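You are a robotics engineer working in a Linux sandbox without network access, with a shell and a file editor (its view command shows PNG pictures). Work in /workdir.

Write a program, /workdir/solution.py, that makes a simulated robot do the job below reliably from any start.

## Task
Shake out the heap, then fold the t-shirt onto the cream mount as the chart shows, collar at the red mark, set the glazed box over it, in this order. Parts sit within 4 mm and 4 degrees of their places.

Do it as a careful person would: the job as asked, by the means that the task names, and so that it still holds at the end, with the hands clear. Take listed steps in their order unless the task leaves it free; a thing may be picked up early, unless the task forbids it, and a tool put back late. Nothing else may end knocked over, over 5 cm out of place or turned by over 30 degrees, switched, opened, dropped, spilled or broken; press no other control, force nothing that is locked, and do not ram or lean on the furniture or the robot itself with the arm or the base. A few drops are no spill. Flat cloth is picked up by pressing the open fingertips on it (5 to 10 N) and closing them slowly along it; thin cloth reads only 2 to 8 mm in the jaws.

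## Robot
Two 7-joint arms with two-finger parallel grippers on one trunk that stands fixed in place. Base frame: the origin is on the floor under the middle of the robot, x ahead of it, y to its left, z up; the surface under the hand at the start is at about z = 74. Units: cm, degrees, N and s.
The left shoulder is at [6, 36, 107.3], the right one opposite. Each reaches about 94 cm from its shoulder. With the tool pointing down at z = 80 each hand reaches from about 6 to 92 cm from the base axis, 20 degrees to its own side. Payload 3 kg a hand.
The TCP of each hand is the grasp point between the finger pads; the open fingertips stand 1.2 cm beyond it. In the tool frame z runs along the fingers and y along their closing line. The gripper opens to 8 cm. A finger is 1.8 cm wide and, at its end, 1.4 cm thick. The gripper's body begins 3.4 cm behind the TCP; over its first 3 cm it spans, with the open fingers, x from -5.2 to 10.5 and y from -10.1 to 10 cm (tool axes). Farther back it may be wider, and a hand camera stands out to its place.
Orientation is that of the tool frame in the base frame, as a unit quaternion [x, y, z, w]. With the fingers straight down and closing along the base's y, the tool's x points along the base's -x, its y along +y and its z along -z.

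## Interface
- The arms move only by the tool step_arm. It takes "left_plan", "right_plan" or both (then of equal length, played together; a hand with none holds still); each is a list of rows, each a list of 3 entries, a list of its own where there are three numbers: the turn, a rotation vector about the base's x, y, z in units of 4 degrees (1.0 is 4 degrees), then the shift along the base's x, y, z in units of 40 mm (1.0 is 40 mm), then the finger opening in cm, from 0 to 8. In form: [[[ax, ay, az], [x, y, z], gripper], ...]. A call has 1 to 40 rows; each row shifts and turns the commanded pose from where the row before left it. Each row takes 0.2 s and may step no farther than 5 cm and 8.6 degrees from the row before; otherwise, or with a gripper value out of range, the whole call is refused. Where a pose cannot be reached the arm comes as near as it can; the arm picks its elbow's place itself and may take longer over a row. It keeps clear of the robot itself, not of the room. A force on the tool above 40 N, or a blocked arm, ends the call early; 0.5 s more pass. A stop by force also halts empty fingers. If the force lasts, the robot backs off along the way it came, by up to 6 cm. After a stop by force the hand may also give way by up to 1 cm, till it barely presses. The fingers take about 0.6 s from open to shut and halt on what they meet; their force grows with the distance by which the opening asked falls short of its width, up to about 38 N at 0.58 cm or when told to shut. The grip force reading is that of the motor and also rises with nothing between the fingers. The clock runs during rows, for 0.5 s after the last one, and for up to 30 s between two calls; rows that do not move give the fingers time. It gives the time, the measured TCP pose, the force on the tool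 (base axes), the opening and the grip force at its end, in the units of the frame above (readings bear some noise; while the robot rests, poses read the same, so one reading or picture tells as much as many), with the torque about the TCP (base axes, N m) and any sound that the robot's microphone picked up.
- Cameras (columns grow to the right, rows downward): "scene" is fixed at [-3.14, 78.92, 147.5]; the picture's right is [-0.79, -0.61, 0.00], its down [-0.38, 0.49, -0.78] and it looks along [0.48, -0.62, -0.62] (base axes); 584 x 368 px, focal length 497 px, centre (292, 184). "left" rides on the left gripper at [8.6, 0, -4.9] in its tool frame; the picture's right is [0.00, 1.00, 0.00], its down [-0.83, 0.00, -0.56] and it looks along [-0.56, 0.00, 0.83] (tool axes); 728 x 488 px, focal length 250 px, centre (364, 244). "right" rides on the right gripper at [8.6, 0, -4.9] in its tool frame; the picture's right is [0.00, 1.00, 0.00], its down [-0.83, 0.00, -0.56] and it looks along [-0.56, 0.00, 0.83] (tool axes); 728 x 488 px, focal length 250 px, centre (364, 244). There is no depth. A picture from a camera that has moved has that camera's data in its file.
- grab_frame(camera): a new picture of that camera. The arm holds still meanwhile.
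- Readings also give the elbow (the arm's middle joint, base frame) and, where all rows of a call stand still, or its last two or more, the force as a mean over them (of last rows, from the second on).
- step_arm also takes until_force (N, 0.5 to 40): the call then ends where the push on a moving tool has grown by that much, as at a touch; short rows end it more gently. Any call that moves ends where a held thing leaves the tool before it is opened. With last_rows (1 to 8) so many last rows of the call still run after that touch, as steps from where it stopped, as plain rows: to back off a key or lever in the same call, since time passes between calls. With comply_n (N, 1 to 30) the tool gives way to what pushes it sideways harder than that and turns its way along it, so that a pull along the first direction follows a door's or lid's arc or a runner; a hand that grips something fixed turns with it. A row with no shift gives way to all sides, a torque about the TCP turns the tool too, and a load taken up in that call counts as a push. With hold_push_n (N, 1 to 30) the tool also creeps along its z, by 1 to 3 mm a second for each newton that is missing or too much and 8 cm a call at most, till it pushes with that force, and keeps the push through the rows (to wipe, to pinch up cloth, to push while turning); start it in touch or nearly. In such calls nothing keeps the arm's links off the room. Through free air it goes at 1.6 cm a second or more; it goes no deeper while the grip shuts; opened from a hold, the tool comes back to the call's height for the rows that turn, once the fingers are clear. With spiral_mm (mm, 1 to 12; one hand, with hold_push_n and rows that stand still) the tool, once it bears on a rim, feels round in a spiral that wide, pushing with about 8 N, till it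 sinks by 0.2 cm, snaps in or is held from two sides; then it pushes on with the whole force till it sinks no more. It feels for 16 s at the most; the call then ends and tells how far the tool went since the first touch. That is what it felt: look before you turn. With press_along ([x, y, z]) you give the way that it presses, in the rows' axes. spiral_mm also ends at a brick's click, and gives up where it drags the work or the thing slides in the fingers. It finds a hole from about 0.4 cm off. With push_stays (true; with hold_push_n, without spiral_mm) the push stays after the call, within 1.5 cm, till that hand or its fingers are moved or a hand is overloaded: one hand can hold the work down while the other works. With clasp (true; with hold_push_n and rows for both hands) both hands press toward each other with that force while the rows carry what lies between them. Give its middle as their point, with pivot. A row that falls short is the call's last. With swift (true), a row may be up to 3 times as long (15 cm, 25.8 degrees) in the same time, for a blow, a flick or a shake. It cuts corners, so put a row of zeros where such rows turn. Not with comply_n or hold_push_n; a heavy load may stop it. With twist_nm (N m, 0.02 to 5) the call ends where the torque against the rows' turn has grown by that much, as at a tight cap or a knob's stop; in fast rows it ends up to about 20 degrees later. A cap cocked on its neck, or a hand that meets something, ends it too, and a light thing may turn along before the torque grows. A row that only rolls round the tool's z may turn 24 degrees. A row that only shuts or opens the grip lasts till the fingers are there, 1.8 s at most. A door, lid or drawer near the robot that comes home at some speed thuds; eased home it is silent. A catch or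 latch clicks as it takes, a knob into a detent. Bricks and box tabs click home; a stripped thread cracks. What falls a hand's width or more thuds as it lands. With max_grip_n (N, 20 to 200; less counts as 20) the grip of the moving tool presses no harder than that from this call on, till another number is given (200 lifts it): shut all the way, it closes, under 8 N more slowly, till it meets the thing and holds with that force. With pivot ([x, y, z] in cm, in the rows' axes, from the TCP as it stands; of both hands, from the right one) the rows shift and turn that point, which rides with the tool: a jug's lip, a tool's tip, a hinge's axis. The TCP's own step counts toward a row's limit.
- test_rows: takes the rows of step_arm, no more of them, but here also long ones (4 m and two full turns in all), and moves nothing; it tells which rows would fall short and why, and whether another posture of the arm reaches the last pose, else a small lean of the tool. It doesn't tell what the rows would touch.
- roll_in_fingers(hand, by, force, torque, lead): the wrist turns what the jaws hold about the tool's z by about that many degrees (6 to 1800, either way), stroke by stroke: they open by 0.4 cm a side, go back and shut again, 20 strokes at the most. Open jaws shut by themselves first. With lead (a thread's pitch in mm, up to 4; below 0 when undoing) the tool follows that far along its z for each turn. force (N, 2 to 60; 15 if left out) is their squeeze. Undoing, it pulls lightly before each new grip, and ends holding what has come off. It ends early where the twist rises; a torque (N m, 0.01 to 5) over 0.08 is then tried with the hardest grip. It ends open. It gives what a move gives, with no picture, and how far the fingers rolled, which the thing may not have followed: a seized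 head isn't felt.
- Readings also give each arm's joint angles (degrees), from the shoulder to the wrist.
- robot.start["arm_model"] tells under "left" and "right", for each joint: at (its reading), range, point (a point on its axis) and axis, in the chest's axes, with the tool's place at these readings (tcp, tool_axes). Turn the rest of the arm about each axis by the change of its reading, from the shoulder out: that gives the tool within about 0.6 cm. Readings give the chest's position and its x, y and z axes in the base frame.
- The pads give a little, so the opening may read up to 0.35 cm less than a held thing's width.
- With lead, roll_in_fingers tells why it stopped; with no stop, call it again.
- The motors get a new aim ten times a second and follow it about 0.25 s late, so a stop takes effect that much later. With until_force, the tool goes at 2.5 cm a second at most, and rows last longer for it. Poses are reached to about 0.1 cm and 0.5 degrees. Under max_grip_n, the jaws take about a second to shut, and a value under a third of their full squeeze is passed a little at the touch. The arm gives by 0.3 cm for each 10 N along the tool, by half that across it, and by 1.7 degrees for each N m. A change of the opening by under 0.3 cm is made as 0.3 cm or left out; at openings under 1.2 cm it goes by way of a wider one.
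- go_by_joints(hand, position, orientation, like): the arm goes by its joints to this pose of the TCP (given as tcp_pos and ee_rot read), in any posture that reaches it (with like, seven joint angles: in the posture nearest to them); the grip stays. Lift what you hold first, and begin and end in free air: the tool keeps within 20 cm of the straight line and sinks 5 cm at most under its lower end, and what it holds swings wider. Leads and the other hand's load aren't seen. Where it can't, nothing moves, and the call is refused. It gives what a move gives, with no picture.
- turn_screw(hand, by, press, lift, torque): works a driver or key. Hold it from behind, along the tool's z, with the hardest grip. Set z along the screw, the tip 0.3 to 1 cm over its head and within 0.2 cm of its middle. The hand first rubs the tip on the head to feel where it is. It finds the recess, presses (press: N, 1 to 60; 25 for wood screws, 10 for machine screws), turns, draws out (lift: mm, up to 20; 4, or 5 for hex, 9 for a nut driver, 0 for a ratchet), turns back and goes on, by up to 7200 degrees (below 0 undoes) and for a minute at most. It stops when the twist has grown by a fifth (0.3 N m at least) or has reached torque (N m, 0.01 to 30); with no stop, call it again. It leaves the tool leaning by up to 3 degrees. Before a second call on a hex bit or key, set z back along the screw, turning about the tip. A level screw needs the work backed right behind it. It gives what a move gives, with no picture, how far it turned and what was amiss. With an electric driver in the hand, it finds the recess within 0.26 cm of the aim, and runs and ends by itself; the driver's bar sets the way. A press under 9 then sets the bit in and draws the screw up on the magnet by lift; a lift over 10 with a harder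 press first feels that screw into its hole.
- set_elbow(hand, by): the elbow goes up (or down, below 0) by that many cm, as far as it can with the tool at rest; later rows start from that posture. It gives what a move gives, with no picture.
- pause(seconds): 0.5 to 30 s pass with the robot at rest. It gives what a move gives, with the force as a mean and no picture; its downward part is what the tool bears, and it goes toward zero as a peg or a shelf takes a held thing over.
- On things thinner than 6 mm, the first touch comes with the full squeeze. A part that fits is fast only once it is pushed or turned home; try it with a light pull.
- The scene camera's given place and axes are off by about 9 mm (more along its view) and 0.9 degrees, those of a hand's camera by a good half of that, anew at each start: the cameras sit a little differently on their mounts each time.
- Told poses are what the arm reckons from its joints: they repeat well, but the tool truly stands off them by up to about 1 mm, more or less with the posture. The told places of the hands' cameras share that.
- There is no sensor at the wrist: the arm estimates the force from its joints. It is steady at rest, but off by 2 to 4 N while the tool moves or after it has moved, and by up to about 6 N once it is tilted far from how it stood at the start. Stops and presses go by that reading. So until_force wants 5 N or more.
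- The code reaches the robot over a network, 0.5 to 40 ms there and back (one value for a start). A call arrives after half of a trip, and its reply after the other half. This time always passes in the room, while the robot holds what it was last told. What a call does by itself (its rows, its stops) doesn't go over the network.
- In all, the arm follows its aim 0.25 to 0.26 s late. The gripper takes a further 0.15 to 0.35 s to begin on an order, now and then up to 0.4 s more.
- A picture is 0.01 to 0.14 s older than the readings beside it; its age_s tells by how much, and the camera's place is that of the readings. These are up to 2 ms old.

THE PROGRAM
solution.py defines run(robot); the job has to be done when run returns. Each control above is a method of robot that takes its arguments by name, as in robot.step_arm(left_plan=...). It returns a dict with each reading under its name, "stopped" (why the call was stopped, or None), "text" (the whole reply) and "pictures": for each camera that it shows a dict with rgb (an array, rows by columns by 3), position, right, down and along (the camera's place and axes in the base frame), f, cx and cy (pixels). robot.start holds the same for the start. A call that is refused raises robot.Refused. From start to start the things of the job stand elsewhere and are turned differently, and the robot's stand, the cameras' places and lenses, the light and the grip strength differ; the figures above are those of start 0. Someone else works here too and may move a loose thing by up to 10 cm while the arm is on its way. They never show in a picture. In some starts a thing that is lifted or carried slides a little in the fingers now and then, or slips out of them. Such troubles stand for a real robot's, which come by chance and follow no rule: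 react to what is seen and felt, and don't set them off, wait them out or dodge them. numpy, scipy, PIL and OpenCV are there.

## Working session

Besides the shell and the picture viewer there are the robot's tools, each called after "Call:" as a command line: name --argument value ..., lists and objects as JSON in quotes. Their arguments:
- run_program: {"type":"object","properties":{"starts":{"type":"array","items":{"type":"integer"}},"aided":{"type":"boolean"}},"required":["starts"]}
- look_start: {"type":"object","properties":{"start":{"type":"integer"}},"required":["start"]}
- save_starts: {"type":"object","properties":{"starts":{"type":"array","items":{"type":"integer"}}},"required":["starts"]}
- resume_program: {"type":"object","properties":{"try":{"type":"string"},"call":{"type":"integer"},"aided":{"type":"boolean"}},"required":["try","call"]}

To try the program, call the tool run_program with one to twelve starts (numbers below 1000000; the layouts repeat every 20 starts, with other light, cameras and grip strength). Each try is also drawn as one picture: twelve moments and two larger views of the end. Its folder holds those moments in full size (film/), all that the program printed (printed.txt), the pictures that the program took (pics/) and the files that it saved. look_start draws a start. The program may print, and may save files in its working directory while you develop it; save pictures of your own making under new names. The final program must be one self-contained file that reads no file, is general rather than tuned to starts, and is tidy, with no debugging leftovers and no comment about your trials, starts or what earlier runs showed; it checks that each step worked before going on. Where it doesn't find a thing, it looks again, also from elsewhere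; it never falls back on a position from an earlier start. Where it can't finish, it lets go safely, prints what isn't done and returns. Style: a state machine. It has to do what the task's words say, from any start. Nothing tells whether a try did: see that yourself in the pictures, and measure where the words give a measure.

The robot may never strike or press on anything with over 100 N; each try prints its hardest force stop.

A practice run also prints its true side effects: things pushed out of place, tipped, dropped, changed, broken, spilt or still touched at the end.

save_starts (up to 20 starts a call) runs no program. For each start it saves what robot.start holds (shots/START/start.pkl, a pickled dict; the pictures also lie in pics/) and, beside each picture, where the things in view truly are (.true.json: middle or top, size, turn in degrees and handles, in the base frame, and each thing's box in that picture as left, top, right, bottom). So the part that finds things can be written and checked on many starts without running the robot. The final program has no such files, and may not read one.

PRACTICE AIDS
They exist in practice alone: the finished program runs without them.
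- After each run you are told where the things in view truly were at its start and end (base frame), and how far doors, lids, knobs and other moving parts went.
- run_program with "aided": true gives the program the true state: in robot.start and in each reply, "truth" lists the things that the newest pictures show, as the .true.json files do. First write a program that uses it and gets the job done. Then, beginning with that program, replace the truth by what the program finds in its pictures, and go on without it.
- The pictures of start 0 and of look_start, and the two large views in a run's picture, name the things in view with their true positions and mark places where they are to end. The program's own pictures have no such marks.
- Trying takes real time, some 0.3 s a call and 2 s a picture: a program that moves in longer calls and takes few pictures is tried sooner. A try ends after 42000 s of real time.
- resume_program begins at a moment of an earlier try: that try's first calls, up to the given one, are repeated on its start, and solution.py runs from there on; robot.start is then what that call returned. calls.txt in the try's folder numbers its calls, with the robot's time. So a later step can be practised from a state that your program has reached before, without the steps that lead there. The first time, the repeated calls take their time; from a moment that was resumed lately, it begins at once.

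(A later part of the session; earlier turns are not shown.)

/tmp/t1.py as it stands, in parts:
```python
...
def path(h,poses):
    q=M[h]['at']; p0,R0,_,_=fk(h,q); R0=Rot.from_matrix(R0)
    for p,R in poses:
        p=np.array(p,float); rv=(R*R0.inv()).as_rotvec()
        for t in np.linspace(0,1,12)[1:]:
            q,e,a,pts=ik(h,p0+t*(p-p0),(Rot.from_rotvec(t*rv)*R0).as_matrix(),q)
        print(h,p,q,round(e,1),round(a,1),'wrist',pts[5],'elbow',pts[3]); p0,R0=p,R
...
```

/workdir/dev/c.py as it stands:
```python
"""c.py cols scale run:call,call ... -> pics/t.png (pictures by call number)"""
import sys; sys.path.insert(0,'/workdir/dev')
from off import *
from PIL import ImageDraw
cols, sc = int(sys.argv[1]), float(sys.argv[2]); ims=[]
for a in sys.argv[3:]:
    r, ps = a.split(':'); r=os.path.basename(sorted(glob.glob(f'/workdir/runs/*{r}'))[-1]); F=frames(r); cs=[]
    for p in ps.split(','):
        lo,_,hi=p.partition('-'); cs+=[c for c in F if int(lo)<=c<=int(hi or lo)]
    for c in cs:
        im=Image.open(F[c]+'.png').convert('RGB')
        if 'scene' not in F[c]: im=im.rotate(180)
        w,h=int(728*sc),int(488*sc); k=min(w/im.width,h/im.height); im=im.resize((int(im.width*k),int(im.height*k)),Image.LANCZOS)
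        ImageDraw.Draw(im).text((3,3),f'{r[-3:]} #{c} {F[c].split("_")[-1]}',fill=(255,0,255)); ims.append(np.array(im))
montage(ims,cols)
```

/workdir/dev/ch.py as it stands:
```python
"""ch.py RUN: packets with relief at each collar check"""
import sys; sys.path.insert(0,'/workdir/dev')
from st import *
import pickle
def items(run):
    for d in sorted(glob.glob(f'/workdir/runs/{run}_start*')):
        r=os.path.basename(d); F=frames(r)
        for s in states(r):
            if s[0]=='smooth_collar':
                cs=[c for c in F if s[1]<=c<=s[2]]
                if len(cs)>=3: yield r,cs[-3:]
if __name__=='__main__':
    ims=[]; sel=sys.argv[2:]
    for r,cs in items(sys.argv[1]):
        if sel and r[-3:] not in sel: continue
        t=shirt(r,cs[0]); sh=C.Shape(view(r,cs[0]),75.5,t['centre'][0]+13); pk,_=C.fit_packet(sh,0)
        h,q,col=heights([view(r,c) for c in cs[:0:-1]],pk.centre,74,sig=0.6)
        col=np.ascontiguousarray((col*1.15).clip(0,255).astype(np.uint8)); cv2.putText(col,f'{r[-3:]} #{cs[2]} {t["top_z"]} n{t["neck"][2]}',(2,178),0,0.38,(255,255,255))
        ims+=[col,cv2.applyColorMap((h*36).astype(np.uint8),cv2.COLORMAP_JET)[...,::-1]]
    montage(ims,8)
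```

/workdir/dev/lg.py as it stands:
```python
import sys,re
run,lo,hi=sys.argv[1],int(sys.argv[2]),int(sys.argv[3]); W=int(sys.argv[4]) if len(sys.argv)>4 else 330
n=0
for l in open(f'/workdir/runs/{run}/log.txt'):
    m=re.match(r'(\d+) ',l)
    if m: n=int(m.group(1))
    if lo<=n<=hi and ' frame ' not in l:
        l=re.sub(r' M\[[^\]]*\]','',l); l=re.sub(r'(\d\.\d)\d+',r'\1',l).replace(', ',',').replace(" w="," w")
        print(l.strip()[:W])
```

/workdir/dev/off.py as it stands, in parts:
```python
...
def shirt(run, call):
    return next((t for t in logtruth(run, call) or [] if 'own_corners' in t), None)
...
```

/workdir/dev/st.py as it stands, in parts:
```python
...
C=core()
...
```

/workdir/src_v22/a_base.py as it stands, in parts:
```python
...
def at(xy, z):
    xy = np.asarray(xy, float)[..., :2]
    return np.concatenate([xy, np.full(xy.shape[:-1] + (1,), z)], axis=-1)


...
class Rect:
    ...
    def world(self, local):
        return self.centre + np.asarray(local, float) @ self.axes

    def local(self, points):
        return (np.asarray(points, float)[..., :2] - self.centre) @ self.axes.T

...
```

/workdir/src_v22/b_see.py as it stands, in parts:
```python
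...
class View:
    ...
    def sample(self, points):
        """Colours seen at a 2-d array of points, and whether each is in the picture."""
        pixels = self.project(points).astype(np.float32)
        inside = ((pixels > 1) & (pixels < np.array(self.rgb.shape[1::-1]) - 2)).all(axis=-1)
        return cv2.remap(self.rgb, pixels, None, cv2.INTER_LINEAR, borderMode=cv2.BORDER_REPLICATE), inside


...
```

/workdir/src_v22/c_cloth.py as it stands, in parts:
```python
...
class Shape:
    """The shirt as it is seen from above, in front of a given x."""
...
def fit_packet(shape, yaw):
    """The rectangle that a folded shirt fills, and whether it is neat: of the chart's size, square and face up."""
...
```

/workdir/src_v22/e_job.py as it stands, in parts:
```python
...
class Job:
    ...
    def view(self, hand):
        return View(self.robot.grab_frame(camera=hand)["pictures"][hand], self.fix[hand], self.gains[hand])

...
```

View /workdir/pics/t.png

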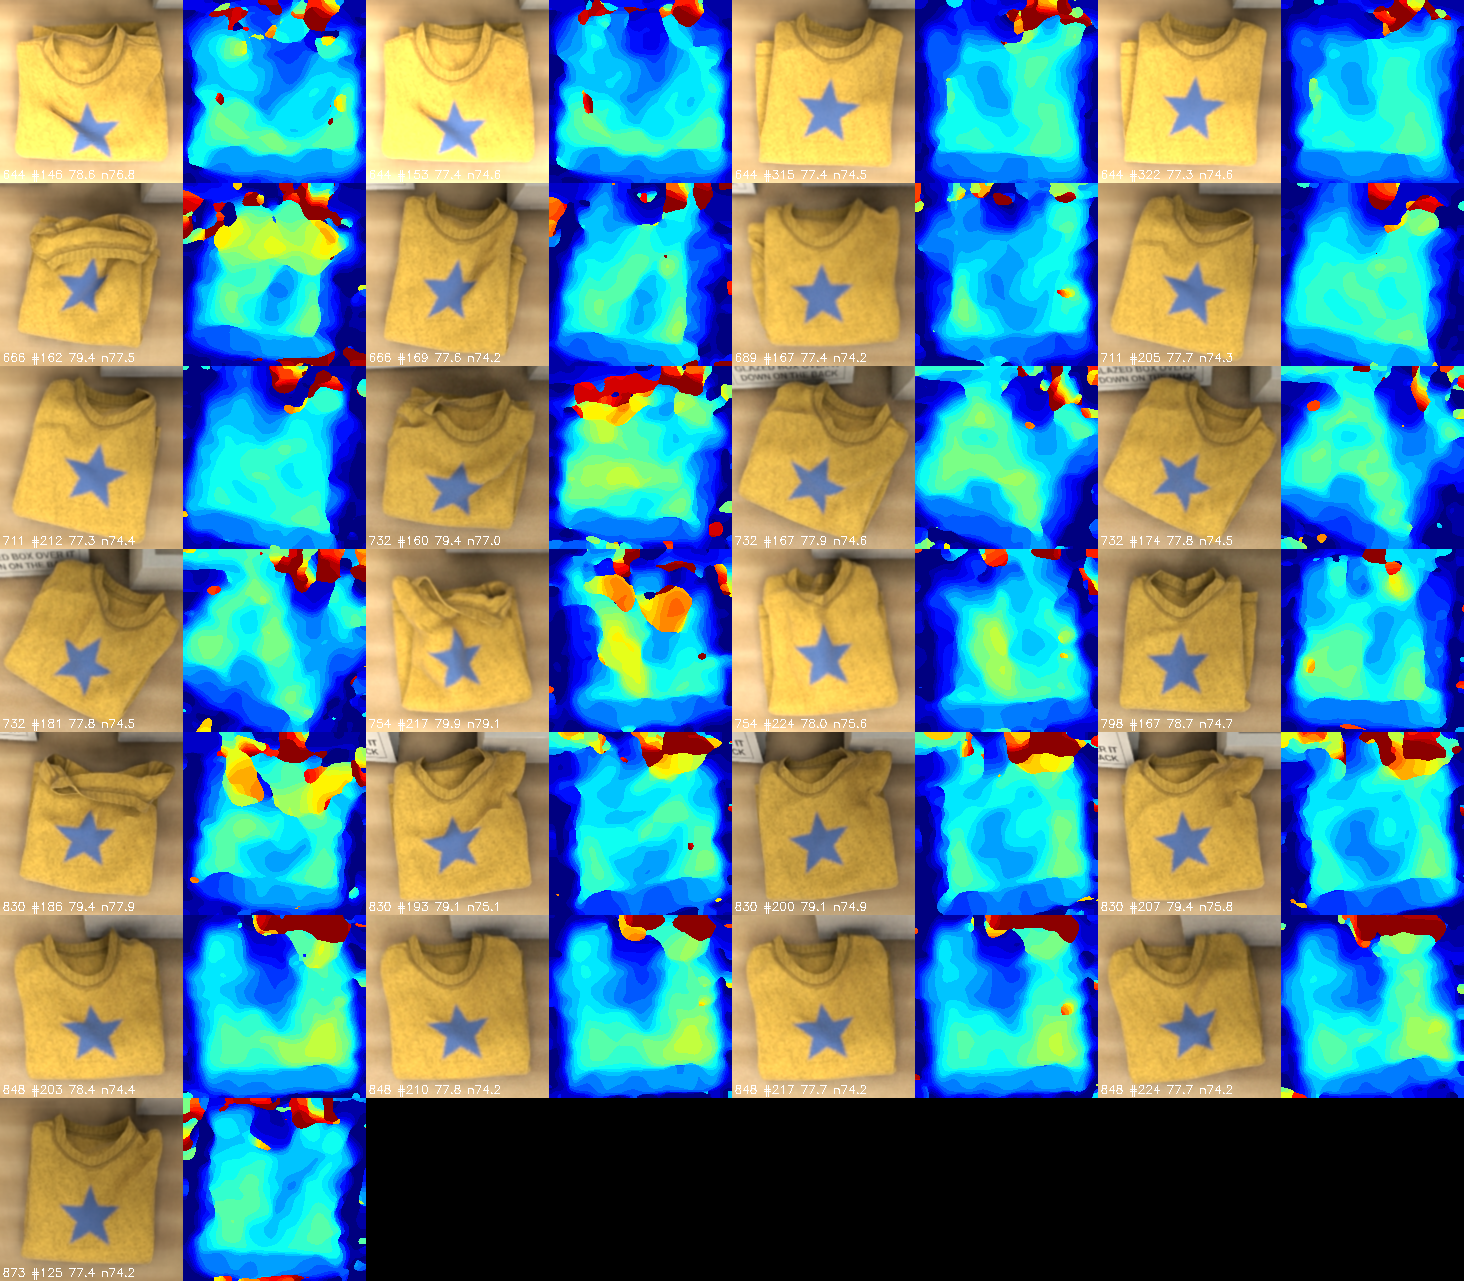

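```bash
cd /workdir; cat > /tmp/n.py <<'E'
import sys; sys.path.insert(0,'/workdir/dev')
from ch import *
from scipy.ndimage import gaussian_filter as gf
def hm(views,packet,floor):
    points = packet.world(np.moveaxis(np.mgrid[-6.5:0:0.12, -6:6:0.12], 0, -1) + [packet.size[0] / 2, 0])
    hs, sc = np.arange(0, 6, 0.2), []
    for h in hs:
        a, b = (np.log(v.sample(C.at(points, floor + h))[0][..., :2].sum(axis=-1)) for v in views)
        a, b = a - gf(a, 3), b - gf(b, 3)
        sc.append(gf(a * b, 5) / np.sqrt(gf(a * a, 5) * gf(b * b, 5) + 1e-12))
    return hs[np.argmax(sc, axis=0)], np.max(sc,axis=0)
X,Y=np.mgrid[-6.5:0:0.12, -6:6:0.12]
for r,cs in items('022'):
    t=shirt(r,cs[0]); sh=C.Shape(view(r,cs[0]),75.5,t['centre'][0]+13); pk,_=C.fit_packet(sh,0)
    h,q=hm([view(r,c) for c in cs[1:]],pk,74)
    m=(X>-4.5)&(X<-1.5)&(abs(Y)<2); m2=(X>-5)&(X<-1.5)&(abs(Y)<5.5)
    co=np.array(t['corners'])[:,:2]; 
    print(r[-3:],cs[2],'top %.1f neck %.1f'%(t['top_z']-74,t['neck'][2]-74),'mid',np.percentile(h[m],[20,50,80]).round(1),'q%.2f'%np.median(q[m]),'wide',np.percentile(h[m2],[50,75,90]).round(1),'seen %.1fx%.1f'%pk.size,'true',np.ptp(pk.local(co),axis=0).round(1))
E
python3 /tmp/n.py
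```

```text
644 146 top 4.6 neck 2.8 mid [1.4 1.6 1.8] q0.74 wide [1.8 2.4 3.4] seen 15.8x17.2 true [16.7 16.4]
644 153 top 3.4 neck 0.6 mid [0.8 1.2 1.4] q0.89 wide [1.8 2.2 2.4] seen 16.0x17.2 true [16.7 16.5]
644 315 top 3.4 neck 0.5 mid [1.  2.4 3.4] q0.61 wide [2.6 3.  3.2] seen 16.9x16.3 true [16.9 16. ]
644 322 top 3.3 neck 0.6 mid [2.2 2.6 2.8] q0.80 wide [2.4 2.6 2.8] seen 16.6x16.1 true [16.7 16.2]
666 162 top 5.4 neck 3.5 mid [3.6 3.8 4. ] q0.82 wide [4.  4.2 4.2] seen 16.0x14.9 true [14.5 14.7]
666 169 top 3.6 neck 0.2 mid [0.8 2.6 3. ] q0.65 wide [2.4 2.6 2.8] seen 17.9x14.8 true [17.6 14.3]
689 167 top 3.4 neck 0.2 mid [1.  1.6 2.2] q0.72 wide [2.  2.2 2.4] seen 16.5x17.2 true [14.9 17.2]
711 205 top 3.7 neck 0.3 mid [0.8 1.8 3. ] q0.71 wide [2.4 3.  3.4] seen 17.1x15.2 true [17.3 15. ]
711 212 top 3.3 neck 0.4 mid [0.8 1.8 2.6] q0.70 wide [2.2 2.6 2.8] seen 17.1x15.2 true [17.5 15. ]
732 160 top 5.4 neck 3.0 mid [2.2 2.8 3.2] q0.66 wide [3.  4.4 4.8] seen 16.2x16.2 true [16. 15.]
732 167 top 3.9 neck 0.6 mid [0.8 1.2 2.4] q0.67 wide [2.2 3.  3.4] seen 16.3x16.9 true [15.7 15. ]
732 174 top 3.8 neck 0.5 mid [0.8 1.4 2.2] q0.72 wide [2.  3.  3.2] seen 16.7x16.7 true [15.8 15.3]
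732 181 top 3.8 neck 0.5 mid [0.8 1.2 2. ] q0.78 wide [2.2 2.8 3.4] seen 16.7x16.3 true [15.8 15.5]
754 217 top 5.9 neck 5.1 mid [2.4 4.6 5.4] q0.44 wide [4.2 5.2 5.4] seen 16.3x15.4 true [15.7 15.5]
754 224 top 4.0 neck 1.6 mid [2.  2.2 2.8] q0.65 wide [2.4 2.6 2.8] seen 17.2x15.3 true [16.9 15. ]
798 167 top 4.7 neck 0.7 mid [2.2 2.6 2.8] q0.81 wide [2.6 2.8 3.4] seen 16.3x15.2 true [15.8 15.2]
830 186 top 5.4 neck 3.9 mid [3.  3.2 3.6] q0.78 wide [4.  5.  5.2] seen 15.4x15.2 true [14.4 15.7]
830 193 top 5.1 neck 1.1 mid [2.  2.4 3. ] q0.78 wide [2.6 3.  4.4] seen 16.9x15.7 true [16.1 16.1]
830 200 top 5.1 neck 0.9 mid [2.  2.8 3. ] q0.68 wide [2.8 3.  4.6] seen 16.9x15.6 true [16.2 16.1]
830 207 top 5.4 neck 1.8 mid [2.2 2.6 2.8] q0.79 wide [2.6 3.  5. ] seen 17.1x15.5 true [16.2 16.5]
848 203 top 4.4 neck 0.4 mid [0.8 1.  1.2] q0.86 wide [1.8 2.4 3.2] seen 16.8x16.4 true [15.8 16.7]
848 210 top 3.8 neck 0.2 mid [1.  1.2 1.4] q0.84 wide [2.  2.4 2.8] seen 16.7x16.4 true [15.7 16.7]
848 217 top 3.7 neck 0.2 mid [0.8 1.2 1.4] q0.83 wide [1.8 2.2 2.8] seen 16.8x16.5 true [15.5 16.7]
848 224 top 3.7 neck 0.2 mid [1.2 1.4 1.6] q0.86 wide [2.2 2.6 3.2] seen 16.5x16.5 true [15.2 16.7]
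873 125 top 3.4 neck 0.2 mid [0.6 1.2 2.2] q0.66 wide [2.4 2.6 2.8] seen 16.9x15.2 true [15.8 15.3]
```

```bash
cd /workdir; python3 dev/lg.py 022_start689 200 236 260; python3 dev/c.py 3 0.65 022_start689:203-232 2>&1 | tail -1
```

```text
200 t=421.0 w7227 n=3 [] r [45.9,9.3,86.2] F[-0.2,0.1,-3.1] g3.4/0 J[35,27,14,116,-10,38,55] E3
STATE set_box
201 t=423.7 w7233 n=10 ['swift'] l [55.2,63.5,97.2] F[-0.8,-0.2,-0.4] g7.9/0 J[-28,20,2,104,-10,77,-22] E0 | r [50.0,-44.0,103.9] F[0.2,0.7,0.2] g8.0/0 J[1,-15,-11,140,-3,55,-8] E2
203 t=424.8 w7237 n=2 ['swift'] r [48.0,-44.9,106.0] F[0.9,0.4,-3.6] g8.0/0 J[2,-20,-14,142,-5,58,-28] E3
204 t=427.7 w7246 n=11 ['swift'] l [52.1,-0.9,104.2] F[1.7,0.2,0.0] g7.9/0 J[12,22,27,94,4,84,37] E4
206 t=429.5 w7251 n=5 ['swift'] l [46.0,9.3,86.2] F[0.3,0.9,0.3] g3.9/0 J[4,22,26,123,5,61,27] E4
208 t=430.6 w7256 n=3 ['swift'] l [46.1,9.4,84.3] F[0.5,-1.2,-0.6] g3.9/0 J[8,17,24,135,-2,38,33] E4
209 t=433.1 w7264 n=7 [] l [46.0,9.3,81.2] F[-0.7,-0.1,0.2] g1.1/36 J[9,22,22,135,-5,34,35] E4
210 t=437.6 w7287 n=20 [] l [46.0,46.9,81.7] F[0.1,-1.5,6.1] g1.1/36 J[-18,12,3,147,-8,30,-8] E1
211 t=446.1 w7329 n=40 [] l [48.9,59.5,96.3] F[-0.1,3.0,7.1] g1.1/36 J[-12,4,-2,137,-66,62,38] E1
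212 t=454.7 w7464 n=40 [] l [49.0,73.7,82.6] F[-0.6,-1.4,-1.0] g1.1/36 J[-42,29,3,116,-12,43,-30] E1 ['stops so far: 1,the hardest at 56 N','stopped in row 40 (left hand): the force on the tool passed its limit at 56 N (the readings are from after the stop); t
213 t=463.2 w7577 n=40 [] l [49.0,59.5,96.3] F[-0.3,2.1,-1.5] g1.1/36 J[-10,4,-3,138,-67,62,38] E1 ['stops so far: 1,the hardest at 56 N']
214 t=471.7 w7605 n=40 [] l [46.2,46.8,81.8] F[-0.9,-3.1,2.4] g1.1/36 J[-16,12,1,147,-7,31,-9] E0 ['stops so far: 1,the hardest at 56 N']
TROUBLE stopped in row 40 (left hand): the force on the tool passed its limit at 56 N (the readings are from after the stop); the commanded pose is now the measured one l [46.2,46.9,81.9,-0.3,9.6,0.8] F[-0.9,-3.1,2.4] g1.1/36 | r [48.0,-45.0,106.0,19.8,-0.3,-0
215 t=474.6 w7612 n=6 [] l [46.1,46.9,87.8] F[-0.9,-0.2,-0.8] g3.4/0 J[-16,2,1,147,-5,40,-10] E0 | r [48.0,-44.9,108.5] F[0.1,0.9,-3.2] g3.4/0 J[2,-22,-13,139,-5,62,-28] E3 ['stops so far: 1,the hardest at 56 N']
STATE check_box
216 t=476.0 w7615 n=4 ['swift'] l [52.2,36.4,102.2] F[-1.0,1.4,0.0] g8.0/0 J[-8,2,8,121,0,79,0] E0 ['stops so far: 1,the hardest at 56 N']
218 t=477.3 w7619 n=3 [] l [48.2,44.6,98.1] F[0.0,0.4,-0.6] g8.0/0 J[-13,-1,3,131,-4,72,-8] E0 ['stops so far: 1,the hardest at 56 N']
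220 t=478.6 w7623 n=3 ['swift'] l [56.2,36.4,98.0] F[-0.4,0.4,-1.2] g8.0/0 J[-8,11,8,116,-2,76,0] E1 ['stops so far: 1,the hardest at 56 N']
222 t=479.9 w7626 n=3 ['swift'] l [48.2,28.6,98.1] F[0.3,0.3,-1.1] g8.0/0 J[-3,-1,12,131,4,72,7] E-0 ['stops so far: 1,the hardest at 56 N']
STATE set_box
224 t=482.0 w7631 n=7 ['swift'] l [55.1,63.4,97.2] F[0.5,-0.6,-0.1] g8.0/0 J[-21,20,-6,104,-8,76,-24] E-1 | r [50.0,-44.0,103.9] F[0.6,-0.1,-0.6] g8.0/0 J[0,-15,-10,140,-3,55,-8] E2 ['stops so far: 1,the hardest at 56 N']
226 t=483.3 w7635 n=2 ['swift'] r [48.0,-44.9,106.0] F[2.6,1.7,-3.0] g8.0/0 J[2,-20,-13,141,-5,58,-28] E3 ['stops so far: 1,the hardest at 56 N']
227 t=485.0 w7638 n=5 ['swift'] l [52.1,36.6,104.2] F[1.1,0.8,0.5] g8.0/0 J[-6,0,6,120,0,82,-1] E0 ['stops so far: 1,the hardest at 56 N']
229 t=486.7 w7643 n=5 ['swift'] l [46.2,46.8,86.2] F[-0.4,-0.4,0.7] g4.0/0 J[-12,13,-1,133,-7,61,-8] E0 ['stops so far: 1,the hardest at 56 N']
TROUBLE the box is no longer where it was seen l [46.2,46.9,86.2,-0.2,28.1,0.3] F[-0.4,-0.4,0.7] g4.0/0 | r [48.0,-45.0,106.0,19.6,-0.2,-0.2] F[0.9,-0.1,0.9] g8.0/0
231 t=488.9 w7647 n=5 [] l [46.1,46.8,88.7] F[-0.7,0.6,-1.6] g3.5/0 J[-12,10,-1,133,-7,64,-8] E0 | r [47.9,-44.9,108.5] F[-1.1,-0.1,-1.7] g3.5/0 J[2,-22,-13,139,-5,62,-27] E3 ['stops so far: 1,the hardest at 56 N']
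STATE check_box
232 t=490.3 w7650 n=4 ['swift'] l [52.2,36.5,102.2] F[-0.2,0.3,1.2] g8.0/0 J[-6,2,5,121,0,79,0] E0 ['stops so far: 1,the hardest at 56 N']
234 t=491.6 w7653 n=3 [] l [43.5,38.4,98.2] F[0.7,-0.2,-0.5] g8.0/0 J[-7,-10,3,141,-1,70,-3] E-0 ['stops so far: 1,the hardest at 56 N']
236 t=492.8 w7656 n=3 ['swift'] l [51.5,30.4,98.0] F[-0.5,1.4,-0.5] g8.0/0 J[-2,4,8,125,2,73,5] E0 ['stops so far: 1,the hardest at 56 N']
```

View /workdir/pics/t.png

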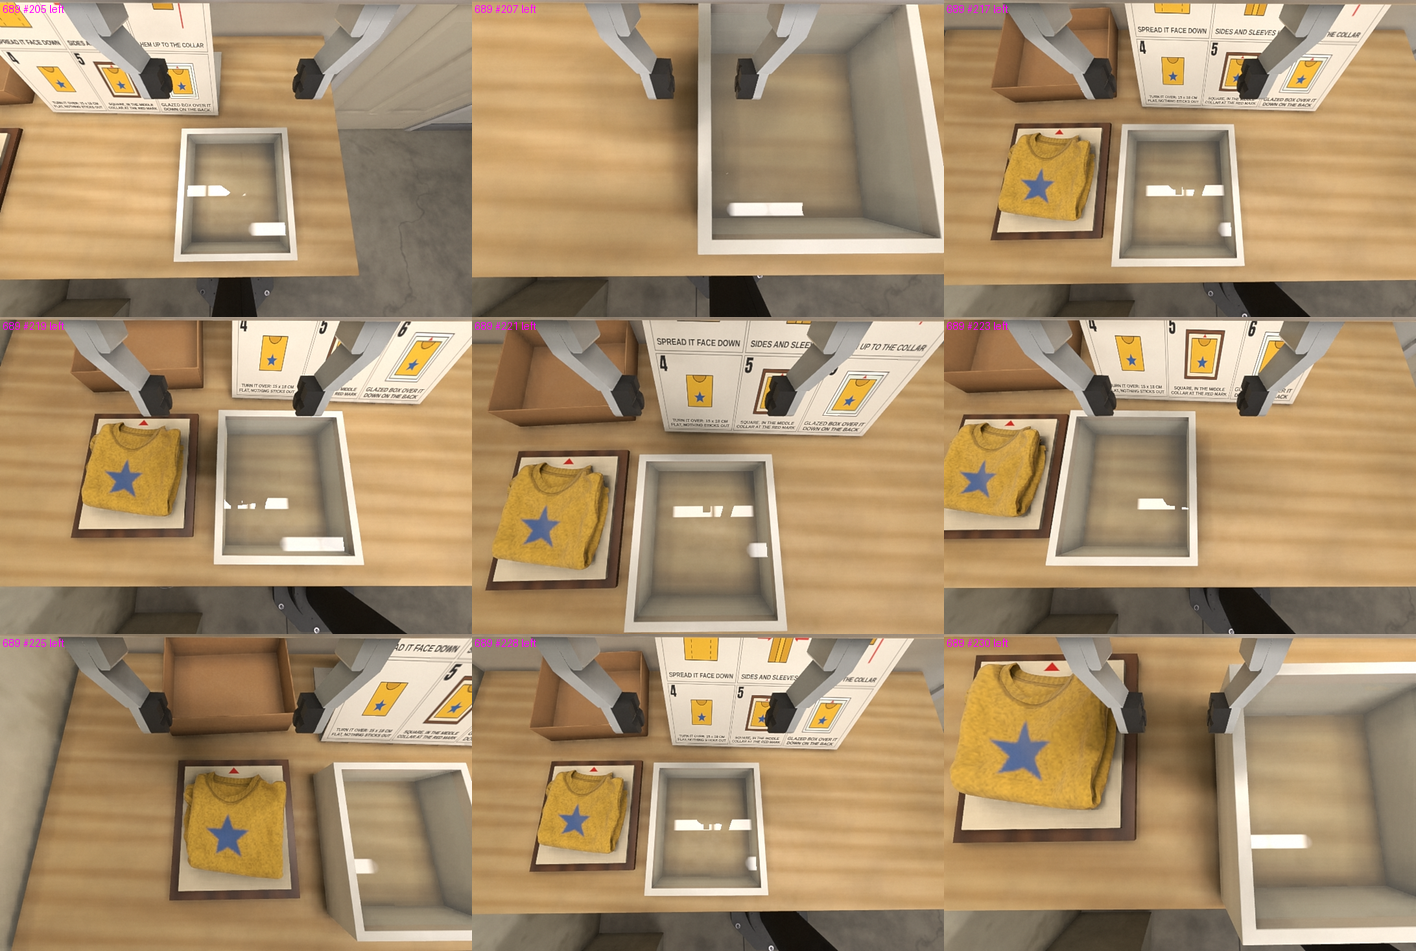

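```bash
cd /workdir; python3 dev/lg.py 022_start807 103 114 330 | grep -v "^STATE"; python3 dev/lg.py 022_start807 195 215 330;  python3 dev/c.py 4 0.52 022_start807:102,133-161,194,201,207 2>&1 | tail -1
```

```text
103 t=219.4 w4408 n=7 ['swift'] l [54.0,42.1,111.0] F[-0.3,-0.1,1.4] g7.9/0 J[-115,31,118,125,-28,72,15] E15 | r [54.0,-42.0,110.9] F[0.8,1.1,-0.6] g8.0/0 J[-55,-18,44,126,14,67,-18] E-7
104 t=224.8 w4423 n=0 ['hand','position','orientation','like'] l [54.0,42.1,110.9] F[-0.3,0.7,-0.7] g7.9/0 J[-7,-12,0,127,0,66,-7] E0
105 t=226.8 w4428 n=0 ['hand','position','orientation','like'] r [54.0,-42.0,110.9] F[0.0,0.2,0.4] g8.0/0 J[-7,-12,-1,127,0,66,-7] E0
106 t=228.8 w4435 n=6 ['swift'] l [49.9,16.0,88.0] F[-0.5,1.7,1.2] g7.9/0 J[8,8,16,141,-5,31,28] E1 | r [49.8,-15.9,87.9] F[0.2,0.3,0.2] g8.0/0 J[8,9,16,141,-5,31,28] E1
107 t=231.1 w4444 n=0 ['hand','position','orientation','like'] l [50.0,16.0,88.0] F[-0.4,0.9,0.9] g7.9/0 J[-51,31,73,138,-46,43,57] E16
108 t=233.5 w4452 n=0 ['hand','position','orientation','like'] r [49.9,-16.0,88.0] F[0.0,0.8,-0.6] g8.0/0 J[-51,31,73,138,-46,43,57] E16
109 test left hand would fall short: row 9 (row 9: joint 4 at its end (1 is at the shoulder); short by 5.4 cm and 0.0 degrees; another posture of the arm reaches the last pose)
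110 test left hand would fall short: row 9 (row 9: joint 4 at its end (1 is at the shoulder); short by 5.4 cm and 0.0 degrees; another posture of the arm reaches the last pose)
111 test left hand would fall short: row 9 (row 9: joint 4 at its end (1 is at the shoulder); short by 5.4 cm and 0.0 degrees; another posture of the arm reaches the last pose)
112 test right hand would fall short: row 37,38,39,40 (row 37: the arm would meet the robot's body; short by 3.0 cm and 0.0 degrees; another posture of the arm reaches the last pose)
113 test right hand would fall short: row 37,38,39,40 (row 37: the arm would meet the robot's body; short by 3.0 cm and 0.0 degrees; another posture of the arm reaches the last pose)
114 test right hand would fall short: row 37,38,39,40 (row 37: the arm would meet the robot's body; short by 2.9 cm and 0.0 degrees; another posture of the arm reaches the last pose)
TROUBLE the hands can't get at the cloth l [50.0,16.0,88.0,0.1,-0.0,0.1] F[0.0,1.0,0.2] g7.9/0 | r [50.0,-16.0,88.0,-0.1,0.0,0.0] F[0.0,0.8,-0.6] g8.0/0
195 t=382.2 w6342 n=7 ['swift'] l [53.9,42.0,110.9] F[0.2,2.3,0.0] g8.0/0 J[-30,-14,21,127,5,66,-11] E-3 | r [54.0,-42.0,110.9] F[-0.3,2.2,-0.9] g8.0/0 J[-101,50,112,123,-45,84,28] E23
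196 t=386.6 w6355 n=0 ['hand','position','orientation','like'] r [54.0,-42.0,110.9] F[0.4,1.9,-0.6] g8.0/0 J[-7,-12,0,126,0,66,-7] E0
197 t=389.7 w6376 n=13 ['swift'] l [45.0,44.0,104.0] F[-0.8,3.0,1.0] g8.0/0 J[-30,-25,18,148,9,56,-19] E-5 | r [39.6,-0.9,76.0] F[0.2,1.4,-0.3] g8.0/0 J[26,29,16,136,-26,18,64] E6
198 t=394.9 w6544 n=23 ['hold_push_n'] r [44.5,-0.9,75.6] F[3.0,0.8,6.5] g8.0/0 J[23,33,16,130,-25,20,59] E6
199 t=395.8 w6564 n=2 [] r [44.3,-0.9,79.2] F[0.9,0.7,-0.9] g8.0/0 J[21,27,19,132,-22,24,57] E5
STATE fold_sides
200 t=397.5 w6569 n=6 ['swift'] l [44.9,43.9,104.0] F[1.0,1.9,1.5] g8.0/0 J[-30,-25,18,148,9,56,-19] E-5 | r [44.2,-0.0,104.3] F[1.2,2.1,-0.3] g8.0/0 J[9,9,31,111,10,78,37] E2
STATE slide_strip
202 t=399.8 w6578 n=7 ['swift'] l [53.9,41.9,111.0] F[-0.6,1.3,0.6] g8.0/0 J[-30,-14,22,127,5,66,-11] E-3 | r [53.9,-42.0,111.0] F[-0.9,1.3,0.4] g8.0/0 J[-12,-13,4,127,1,66,-8] E-1
203 t=402.9 w6602 n=12 ['swift'] l [45.0,44.0,103.9] F[-0.1,1.4,0.3] g8.0/0 J[-29,-25,17,148,8,56,-19] E-4 | r [43.5,-0.8,76.0] F[0.0,1.4,-0.4] g8.0/0 J[20,32,19,131,-28,21,61] E7
204 t=406.0 w6700 n=13 ['hold_push_n'] r [44.6,-0.7,75.6] F[3.2,0.3,7.4] g8.0/0 J[21,33,18,129,-29,21,61] E6
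205 t=406.9 w6719 n=2 [] r [44.4,-0.9,79.1] F[-0.9,0.8,-0.4] g8.0/0 J[18,28,21,132,-25,24,58] E6
STATE fold_sides
206 t=408.6 w6724 n=6 ['swift'] l [44.9,44.0,103.9] F[-0.4,0.5,0.5] g8.0/0 J[-29,-25,17,148,8,56,-19] E-4 | r [44.0,0.0,104.2] F[0.8,0.3,0.6] g8.0/0 J[6,9,34,111,9,78,38] E2
STATE fold_top
208 t=411.4 w6733 n=7 ['swift'] l [54.0,42.0,111.0] F[-0.7,0.4,-0.1] g8.0/0 J[-29,-13,20,127,5,66,-11] E-3 | r [54.2,-41.8,111.0] F[0.1,1.2,-0.4] g8.0/0 J[-14,-12,7,126,2,66,-8] E-1
209 t=413.6 w6739 n=5 ['swift'] l [49.9,16.0,87.9] F[1.2,1.7,1.0] g8.0/0 J[-13,10,36,141,-12,32,33] E4 | r [49.8,-16.0,88.0] F[0.1,1.7,0.5] g8.0/0 J[0,9,23,141,-7,31,29] E2
210 t=415.4 w6744 n=0 ['hand','position','orientation','like'] l [49.9,16.0,87.9] F[0.2,2.7,-0.1] g8.0/0 J[-51,31,73,138,-47,43,57] E16
211 t=417.5 w6751 n=0 ['hand','position','orientation','like'] r [49.8,-16.1,88.0] F[-0.7,0.6,-0.6] g8.0/0 J[-52,31,73,138,-47,43,57] E16
212 test left hand would fall short: row 16,17,18 (row 16: the arm would meet the robot's body; short by 1.1 cm and 0.0 degrees; another posture of the arm reaches the last pose)
right hand would fall short: row 17 (row 17: the arm would meet the robot's body; short by 0.9 cm and 0.0 degrees; another postu
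213 test left hand would fall short: row 16,17,18 (row 16: the arm would meet the robot's body; short by 1.2 cm and 0.0 degrees; another posture of the arm reaches the last pose)
right hand would fall short: row 17,18 (row 17: the arm would meet the robot's body; short by 1.0 cm and 0.0 degrees; another p
214 test left hand would fall short: row 17,18 (row 17: the arm would meet the robot's body; short by 1.3 cm and 0.0 degrees; another posture of the arm reaches the last pose)
right hand would fall short: row 18 (row 18: the arm would meet the robot's body; short by 1.1 cm and 0.0 degrees; another posture o
215 test left hand would fall short: row 17,18,19 (row 17: the arm would meet the robot's body; short by 1.7 cm and 0.0 degrees; another posture of the arm reaches the last pose)
right hand would fall short: row 17,18,19 (row 17: the arm would meet the robot's body; short by 0.4 cm and 0.0 degrees; anoth
TROUBLE the hands can't get at the cloth l [50.0,16.0,88.0,0.3,-0.0,0.3] F[0.4,1.9,0.1] g8.0/0 | r [49.9,-16.1,88.1,0.3,-0.1,-0.3] F[-0.7,0.6,-0.6] g8.0/0
```

View /workdir/pics/t.png

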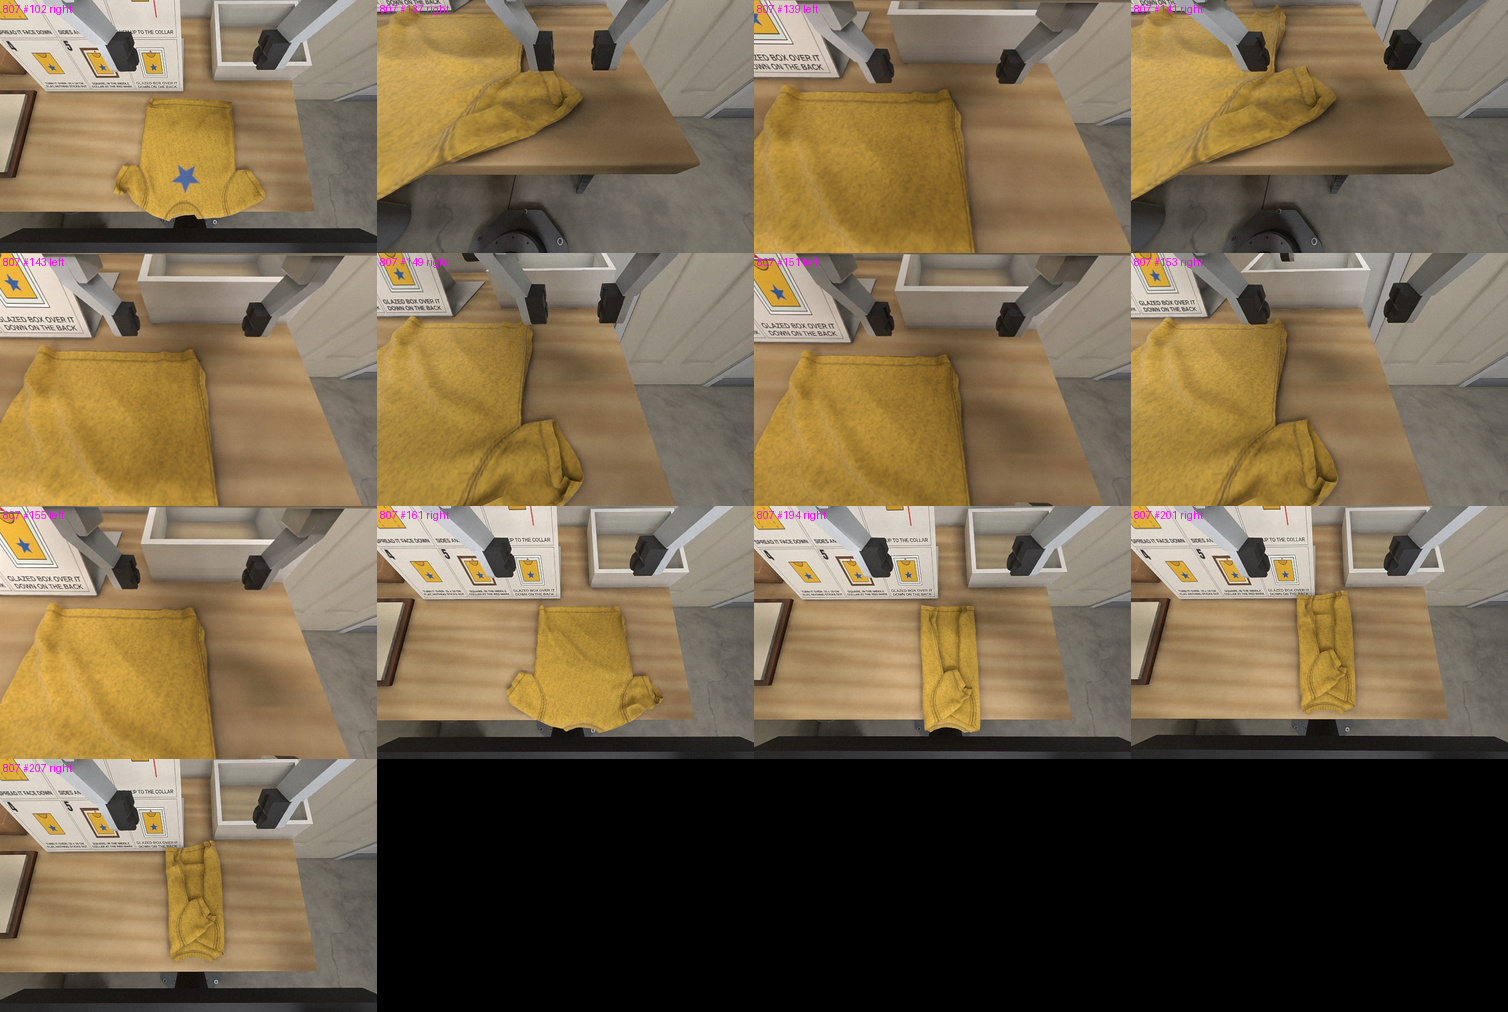

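```bash
cd /workdir; python3 dev/lg.py 022_start807 126 161 420 | cut -c1-400; echo; python3 dev/lg.py 022_start644 246 250 420;  python3 dev/lg.py 022_start644 261 264 420; python3 dev/lg.py 022_start644 274 280 420
```

```text
126 test left hand would fall short: row 9 (row 9: joint 4 at its end (1 is at the shoulder); short by 5.4 cm and 0.0 degrees; another posture of the arm reaches the last pose)
127 test right hand would fall short: row 36,37,38,39,40 (row 36: joint 4 at its end (1 is at the shoulder); short by 0.5 cm and 0.0 degrees; another posture of the arm reaches the last pose)
128 test every row is in reach
129 t=257.2 w4576 n=12 [] l [49.8,12.2,82.0] F[-1.2,2.9,0.6] g3.6/0 J[-35,47,62,124,-41,56,51] E19 | r [29.1,18.9,82.0] F[0.9,0.4,-0.1] g3.6/0 J[17,48,53,112,-52,49,102] E16
132 t=258.5 w4600 n=3 [] l [50.0,12.2,75.9] F[-0.8,2.7,1.8] g3.6/0 J[-30,54,54,121,-47,52,53] E19 | r [29.2,18.9,76.0] F[0.7,0.4,0.5] g3.6/0 J[22,54,47,110,-57,45,104] E16
133 t=265.2 w4879 n=10 ['hold_push_n'] l [49.8,12.2,75.6] F[-1.8,1.7,8.7] g0.2/41 J[-30,54,54,121,-47,52,53] E19 | r [29.2,19.0,75.4] F[0.4,-1.4,7.6] g0.2/42 J[22,54,46,109,-57,45,104] E16
134 t=271.8 w5178 n=23 ['swift'] l [48.6,-14.0,75.8] F[-2.1,3.3,2.2] g0.2/41 J[2,72,58,89,-57,62,76] E17 | r [27.8,-20.1,75.8] F[1.1,1.4,0.5] g0.2/42 J[48,17,-23,171,-44,-10,69] E-0
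135 t=274.6 w5251 n=9 [] l [48.7,-14.2,80.8] F[-0.6,0.4,-0.1] g2.6/0 J[1,67,61,91,-54,65,76] E17 | r [28.3,-22.8,79.1] F[0.1,1.2,-0.6] g2.5/0 J[0,6,13,174,-59,1,72] E4 ["right hand out of reach,approached as far as the arm can: row 6 (row 6: the arm would meet the robot's body; short by 4.0 cm and 0.0 degrees)"]
STATE sort_out
136 t=275.3 w5253 n=14 ['swift'] l [48.6,-14.2,82.4] F[-1.0,1.4,-0.4] g2.6/0 J[0,66,63,91,-54,67,76] E17 | r [28.5,-22.9,79.2] F[-0.6,0.5,-0.8] g2.5/0 J[-6,5,20,174,-57,2,70] E4 ["right hand out of reach,approached as far as the arm can: row 1 (row 1: the arm would meet the robot's body; short by 3.2 cm and 0.0 degrees)"]
138 t=276.6 w5258 n=12 ['swift'] l [48.7,-14.2,83.5] F[-0.2,2.4,-0.4] g8.0/0 J[0,66,63,92,-53,68,76] E17 | r [28.5,-22.9,79.2] F[-0.7,0.6,-0.8] g8.0/0 J[-6,5,19,174,-57,2,70] E4 ["right hand out of reach,approached as far as the arm can: row 1 (row 1: the arm would meet the robot's body; short by 3.4 cm and 0.0 degrees)"]
140 t=277.4 w5262 n=14 ['swift'] l [48.7,-14.2,84.3] F[-0.9,0.6,0.5] g8.0/0 J[0,65,64,92,-52,68,76] E17 | r [28.5,-22.9,79.2] F[-0.7,0.5,-0.8] g8.0/0 J[-6,5,19,174,-57,2,70] E4 ["right hand out of reach,approached as far as the arm can: row 1 (row 1: the arm would meet the robot's body; short by 3.4 cm and 0.0 degrees)"]
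142 t=278.2 w5265 n=16 ['swift'] l [48.7,-14.2,85.0] F[0.7,0.7,-0.8] g8.0/0 J[-1,64,64,92,-52,68,75] E17 | r [28.5,-22.9,79.2] F[-0.7,0.6,-0.7] g8.0/0 J[-6,5,19,174,-57,2,70] E4 ["right hand out of reach,approached as far as the arm can: row 1 (row 1: the arm would meet the robot's body; short by 3.4 cm and 0.0 degrees)"]
TROUBLE the shirt is not to be seen l [48.7,-14.3,85.0,0.3,10.1,0.1] F[0.7,0.7,-0.8] g8.0/0 | r [28.5,-23.0,79.2,0.1,-0.2,0.3] F[-0.7,0.6,-0.7] g8.0/0
144 t=279.8 w5270 n=14 [] l [48.7,-14.2,86.3] F[1.2,2.2,-2.4] g3.4/0 J[-1,63,65,92,-51,69,75] E17 | r [28.5,-22.9,79.2] F[-0.7,0.6,-0.8] g3.4/0 J[-6,5,19,174,-57,2,70] E4 ['right hand out of reach,approached as far as the arm can: row 2 (row 2: joint 4 at its end (1 is at the shoulder); short by 1.2 cm and 0.0 degrees)']
145 t=280.5 w5272 n=13 ['swift'] l [48.7,-14.2,86.2] F[1.0,2.2,-2.3] g3.4/0 J[-1,63,65,92,-51,69,75] E17 | r [28.5,-22.9,79.2] F[-0.8,0.6,-0.8] g3.4/0 J[-6,5,19,174,-57,2,70] E4 ["right hand out of reach,approached as far as the arm can: row 1 (row 1: the arm would meet the robot's body; short by 3.4 cm and 0.0 degrees)"]
146 t=282.9 w5279 n=0 ['hand','position','orientation','like'] l [48.7,-14.2,86.2] F[-1.2,1.0,-0.3] g3.4/0 J[44,37,4,95,6,55,44] E1
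147 t=286.4 w5286 n=0 ['hand','position','orientation','like'] r [28.5,-22.9,79.2] F[0.2,1.5,0.0] g3.4/0 J[64,5,-18,174,56,2,-10] E-4
STATE sort_out
148 t=288.4 w5292 n=14 ['swift'] l [48.7,-14.2,86.2] F[0.0,1.0,-1.0] g3.4/0 J[44,38,4,95,6,55,44] E1 | r [37.7,-22.9,85.7] F[-1.1,0.8,0.3] g3.4/0 J[138,17,-106,164,41,26,-6] E-10 ['right hand out of reach,approached as far as the arm can: row 4 (row 4: the arm would meet the other arm; short by 2.3 cm and 0.0 degrees)']
150 t=289.9 w5299 n=9 ['swift'] l [48.7,-14.2,86.2] F[0.2,0.5,-1.9] g7.9/0 J[45,37,4,95,6,55,44] E1 | r [37.7,-22.9,85.7] F[0.0,2.0,0.3] g7.9/0 J[138,17,-106,164,41,25,-7] E-10 ['right hand out of reach,approached as far as the arm can: row 1 (row 1: the arm would meet the other arm; short by 2.3 cm and 0.0 degrees)']
152 t=290.6 w5302 n=11 ['swift'] l [48.7,-14.2,86.2] F[0.0,0.6,-1.9] g7.9/0 J[45,37,4,95,6,55,44] E1 | r [37.7,-22.9,85.7] F[0.1,2.0,0.3] g7.9/0 J[138,17,-106,164,41,25,-7] E-10 ['right hand out of reach,approached as far as the arm can: row 1 (row 1: the arm would meet the other arm; short by 2.5 cm and 0.0 degrees)']
154 t=291.4 w5306 n=13 ['swift'] l [48.7,-14.2,86.2] F[0.3,0.4,-2.2] g7.9/0 J[45,37,4,95,6,55,44] E1 | r [37.7,-22.9,85.7] F[-0.1,1.9,0.4] g7.9/0 J[138,17,-106,164,41,25,-7] E-10 ['right hand out of reach,approached as far as the arm can: row 1 (row 1: the arm would meet the other arm; short by 2.5 cm and 0.0 degrees)']
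TROUBLE the shirt is not to be seen l [48.7,-14.3,86.3,0.3,10.2,0.1] F[0.3,0.4,-2.2] g7.9/0 | r [37.8,-23.0,85.7,0.6,-0.7,0.3] F[-0.1,1.9,0.4] g7.9/0
156 t=295.9 w5320 n=10 [] l [48.6,10.7,88.7] F[0.6,3.2,0.7] g3.5/0 J[-22,19,51,131,-13,46,39] E7 | r [39.8,-22.9,88.2] F[-0.5,0.8,-0.2] g3.5/0 J[142,19,-113,161,36,31,-5] E-10
157 t=297.8 w5325 n=6 ['swift'] l [54.0,42.0,111.0] F[0.3,0.2,1.7] g3.5/0 J[-44,-15,34,126,9,67,-15] E-5 | r [53.9,-42.0,110.9] F[0.8,0.9,-0.6] g3.5/0 J[124,18,-135,126,14,67,-18] E-7
158 t=299.5 w5330 n=0 ['hand','position','orientation','like'] l [54.0,42.0,111.0] F[1.2,1.6,2.6] g3.5/0 J[-7,-12,0,127,0,66,-7] E-0
159 t=304.1 w5342 n=0 ['hand','position','orientation','like'] r [53.8,-41.9,110.8] F[0.8,0.7,-0.8] g3.5/0 J[-6,-13,-1,127,0,66,-7] E0
STATE sort_out
160 t=306.4 w5349 n=8 ['swift'] l [44.9,43.9,104.0] F[-1.0,0.6,0.1] g8.0/0 J[-9,-24,-2,148,-2,56,-10] E1 | r [44.1,-0.0,104.2] F[0.3,1.0,0.9] g8.0/0 J[15,8,24,111,10,78,36] E2
STATE fold_sides

246 test every row is in reach
247 t=561.4 w8612 n=10 [] l [53.9,-13.4,81.9] F[0.5,-0.6,-0.4] g3.5/0 J[7,63,53,82,-44,67,66] E13 | r [31.1,-18.9,81.9] F[0.9,0.1,-1.8] g3.5/0 J[-70,9,91,171,-40,11,60] E6
250 t=562.2 w8617 n=3 [] l [53.9,-13.4,81.9] F[0.7,-0.4,0.0] g3.5/0 J[7,63,53,82,-44,66,66] E13 | r [31.2,-18.9,81.9] F[1.2,-0.5,-1.4] g3.5/0 J[-70,9,92,171,-40,11,60] E6 ['stops so far: 1',"stopped in row 1 (right hand): the arm was blocked (arm near the robot's body); the commanded pose is now the measured one"]
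TROUBLE stopped in row 1 (right hand): the arm was blocked (arm near the robot's body); the commanded pose is now the measured one l [54.0,-13.4,81.9,0.5,9.8,1.4] F[0.7,-0.4,0.0] g3.5/0 | r [31.2,-19.0,82.0,0.2,-0.1,1.5] F[1.2,-0.5,-1.4] g3.5/0
261 t=590.8 w8674 n=10 [] l [53.9,-13.2,82.0] F[-0.1,0.1,-0.3] g3.6/0 J[7,63,52,82,-43,66,66] E13 | r [31.1,-19.0,81.9] F[1.8,-0.2,-0.3] g3.6/0 J[-70,9,92,171,-40,12,60] E7 ['stops so far: 1']
264 t=591.7 w8678 n=3 [] l [53.9,-13.2,82.0] F[0.1,1.1,-0.6] g3.6/0 J[7,63,52,82,-43,66,66] E13 | r [31.1,-19.0,81.9] F[0.9,-0.1,-0.6] g3.6/0 J[-71,9,92,171,-40,12,60] E6 ['stops so far: 2',"stopped in row 1 (right hand): the arm was blocked (arm near the robot's body); the commanded pose is now the measured one"]
TROUBLE stopped in row 1 (right hand): the arm was blocked (arm near the robot's body); the commanded pose is now the measured one l [54.0,-13.2,82.0,0.2,9.9,1.4] F[0.1,1.1,-0.6] g3.6/0 | r [31.2,-19.0,82.0,0.3,-0.0,1.3] F[0.9,-0.1,-0.6] g3.6/0
274 test every row is in reach
275 t=619.0 w8739 n=10 [] l [53.9,-13.3,81.8] F[0.2,0.2,0.6] g3.6/0 J[8,63,52,82,-43,66,66] E13 | r [31.1,-19.0,81.9] F[0.2,-1.4,-1.8] g3.6/0 J[-70,8,92,171,-36,12,57] E6 ['stops so far: 2']
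278 t=620.8 w8754 n=3 [] l [53.9,-13.3,76.0] F[0.2,0.3,-0.2] g3.6/0 J[9,69,49,80,-46,63,66] E13 | r [31.3,-19.0,76.1] F[1.5,1.2,-0.9] g3.6/0 J[8,18,8,161,-76,1,91] E6 ['stops so far: 2']
279 t=624.7 w8827 n=10 ['hold_push_n'] l [53.8,-13.3,75.5] F[1.0,1.8,7.7] g0.2/33 J[9,69,49,80,-46,62,66] E13 | r [31.2,-18.9,75.5] F[2.2,-0.3,7.4] g0.3/33 J[11,20,5,159,-81,0,96] E6 ['stops so far: 2']
280 t=627.3 w8875 n=10 [] l [53.8,-8.8,76.3] F[-0.2,-0.5,1.0] g0.2/33 J[2,64,49,90,-46,58,66] E14 | r [31.1,-3.7,76.6] F[0.8,-1.6,-0.2] g0.3/33 J[16,24,26,149,-50,12,88] E9 ['stops so far: 2']
```

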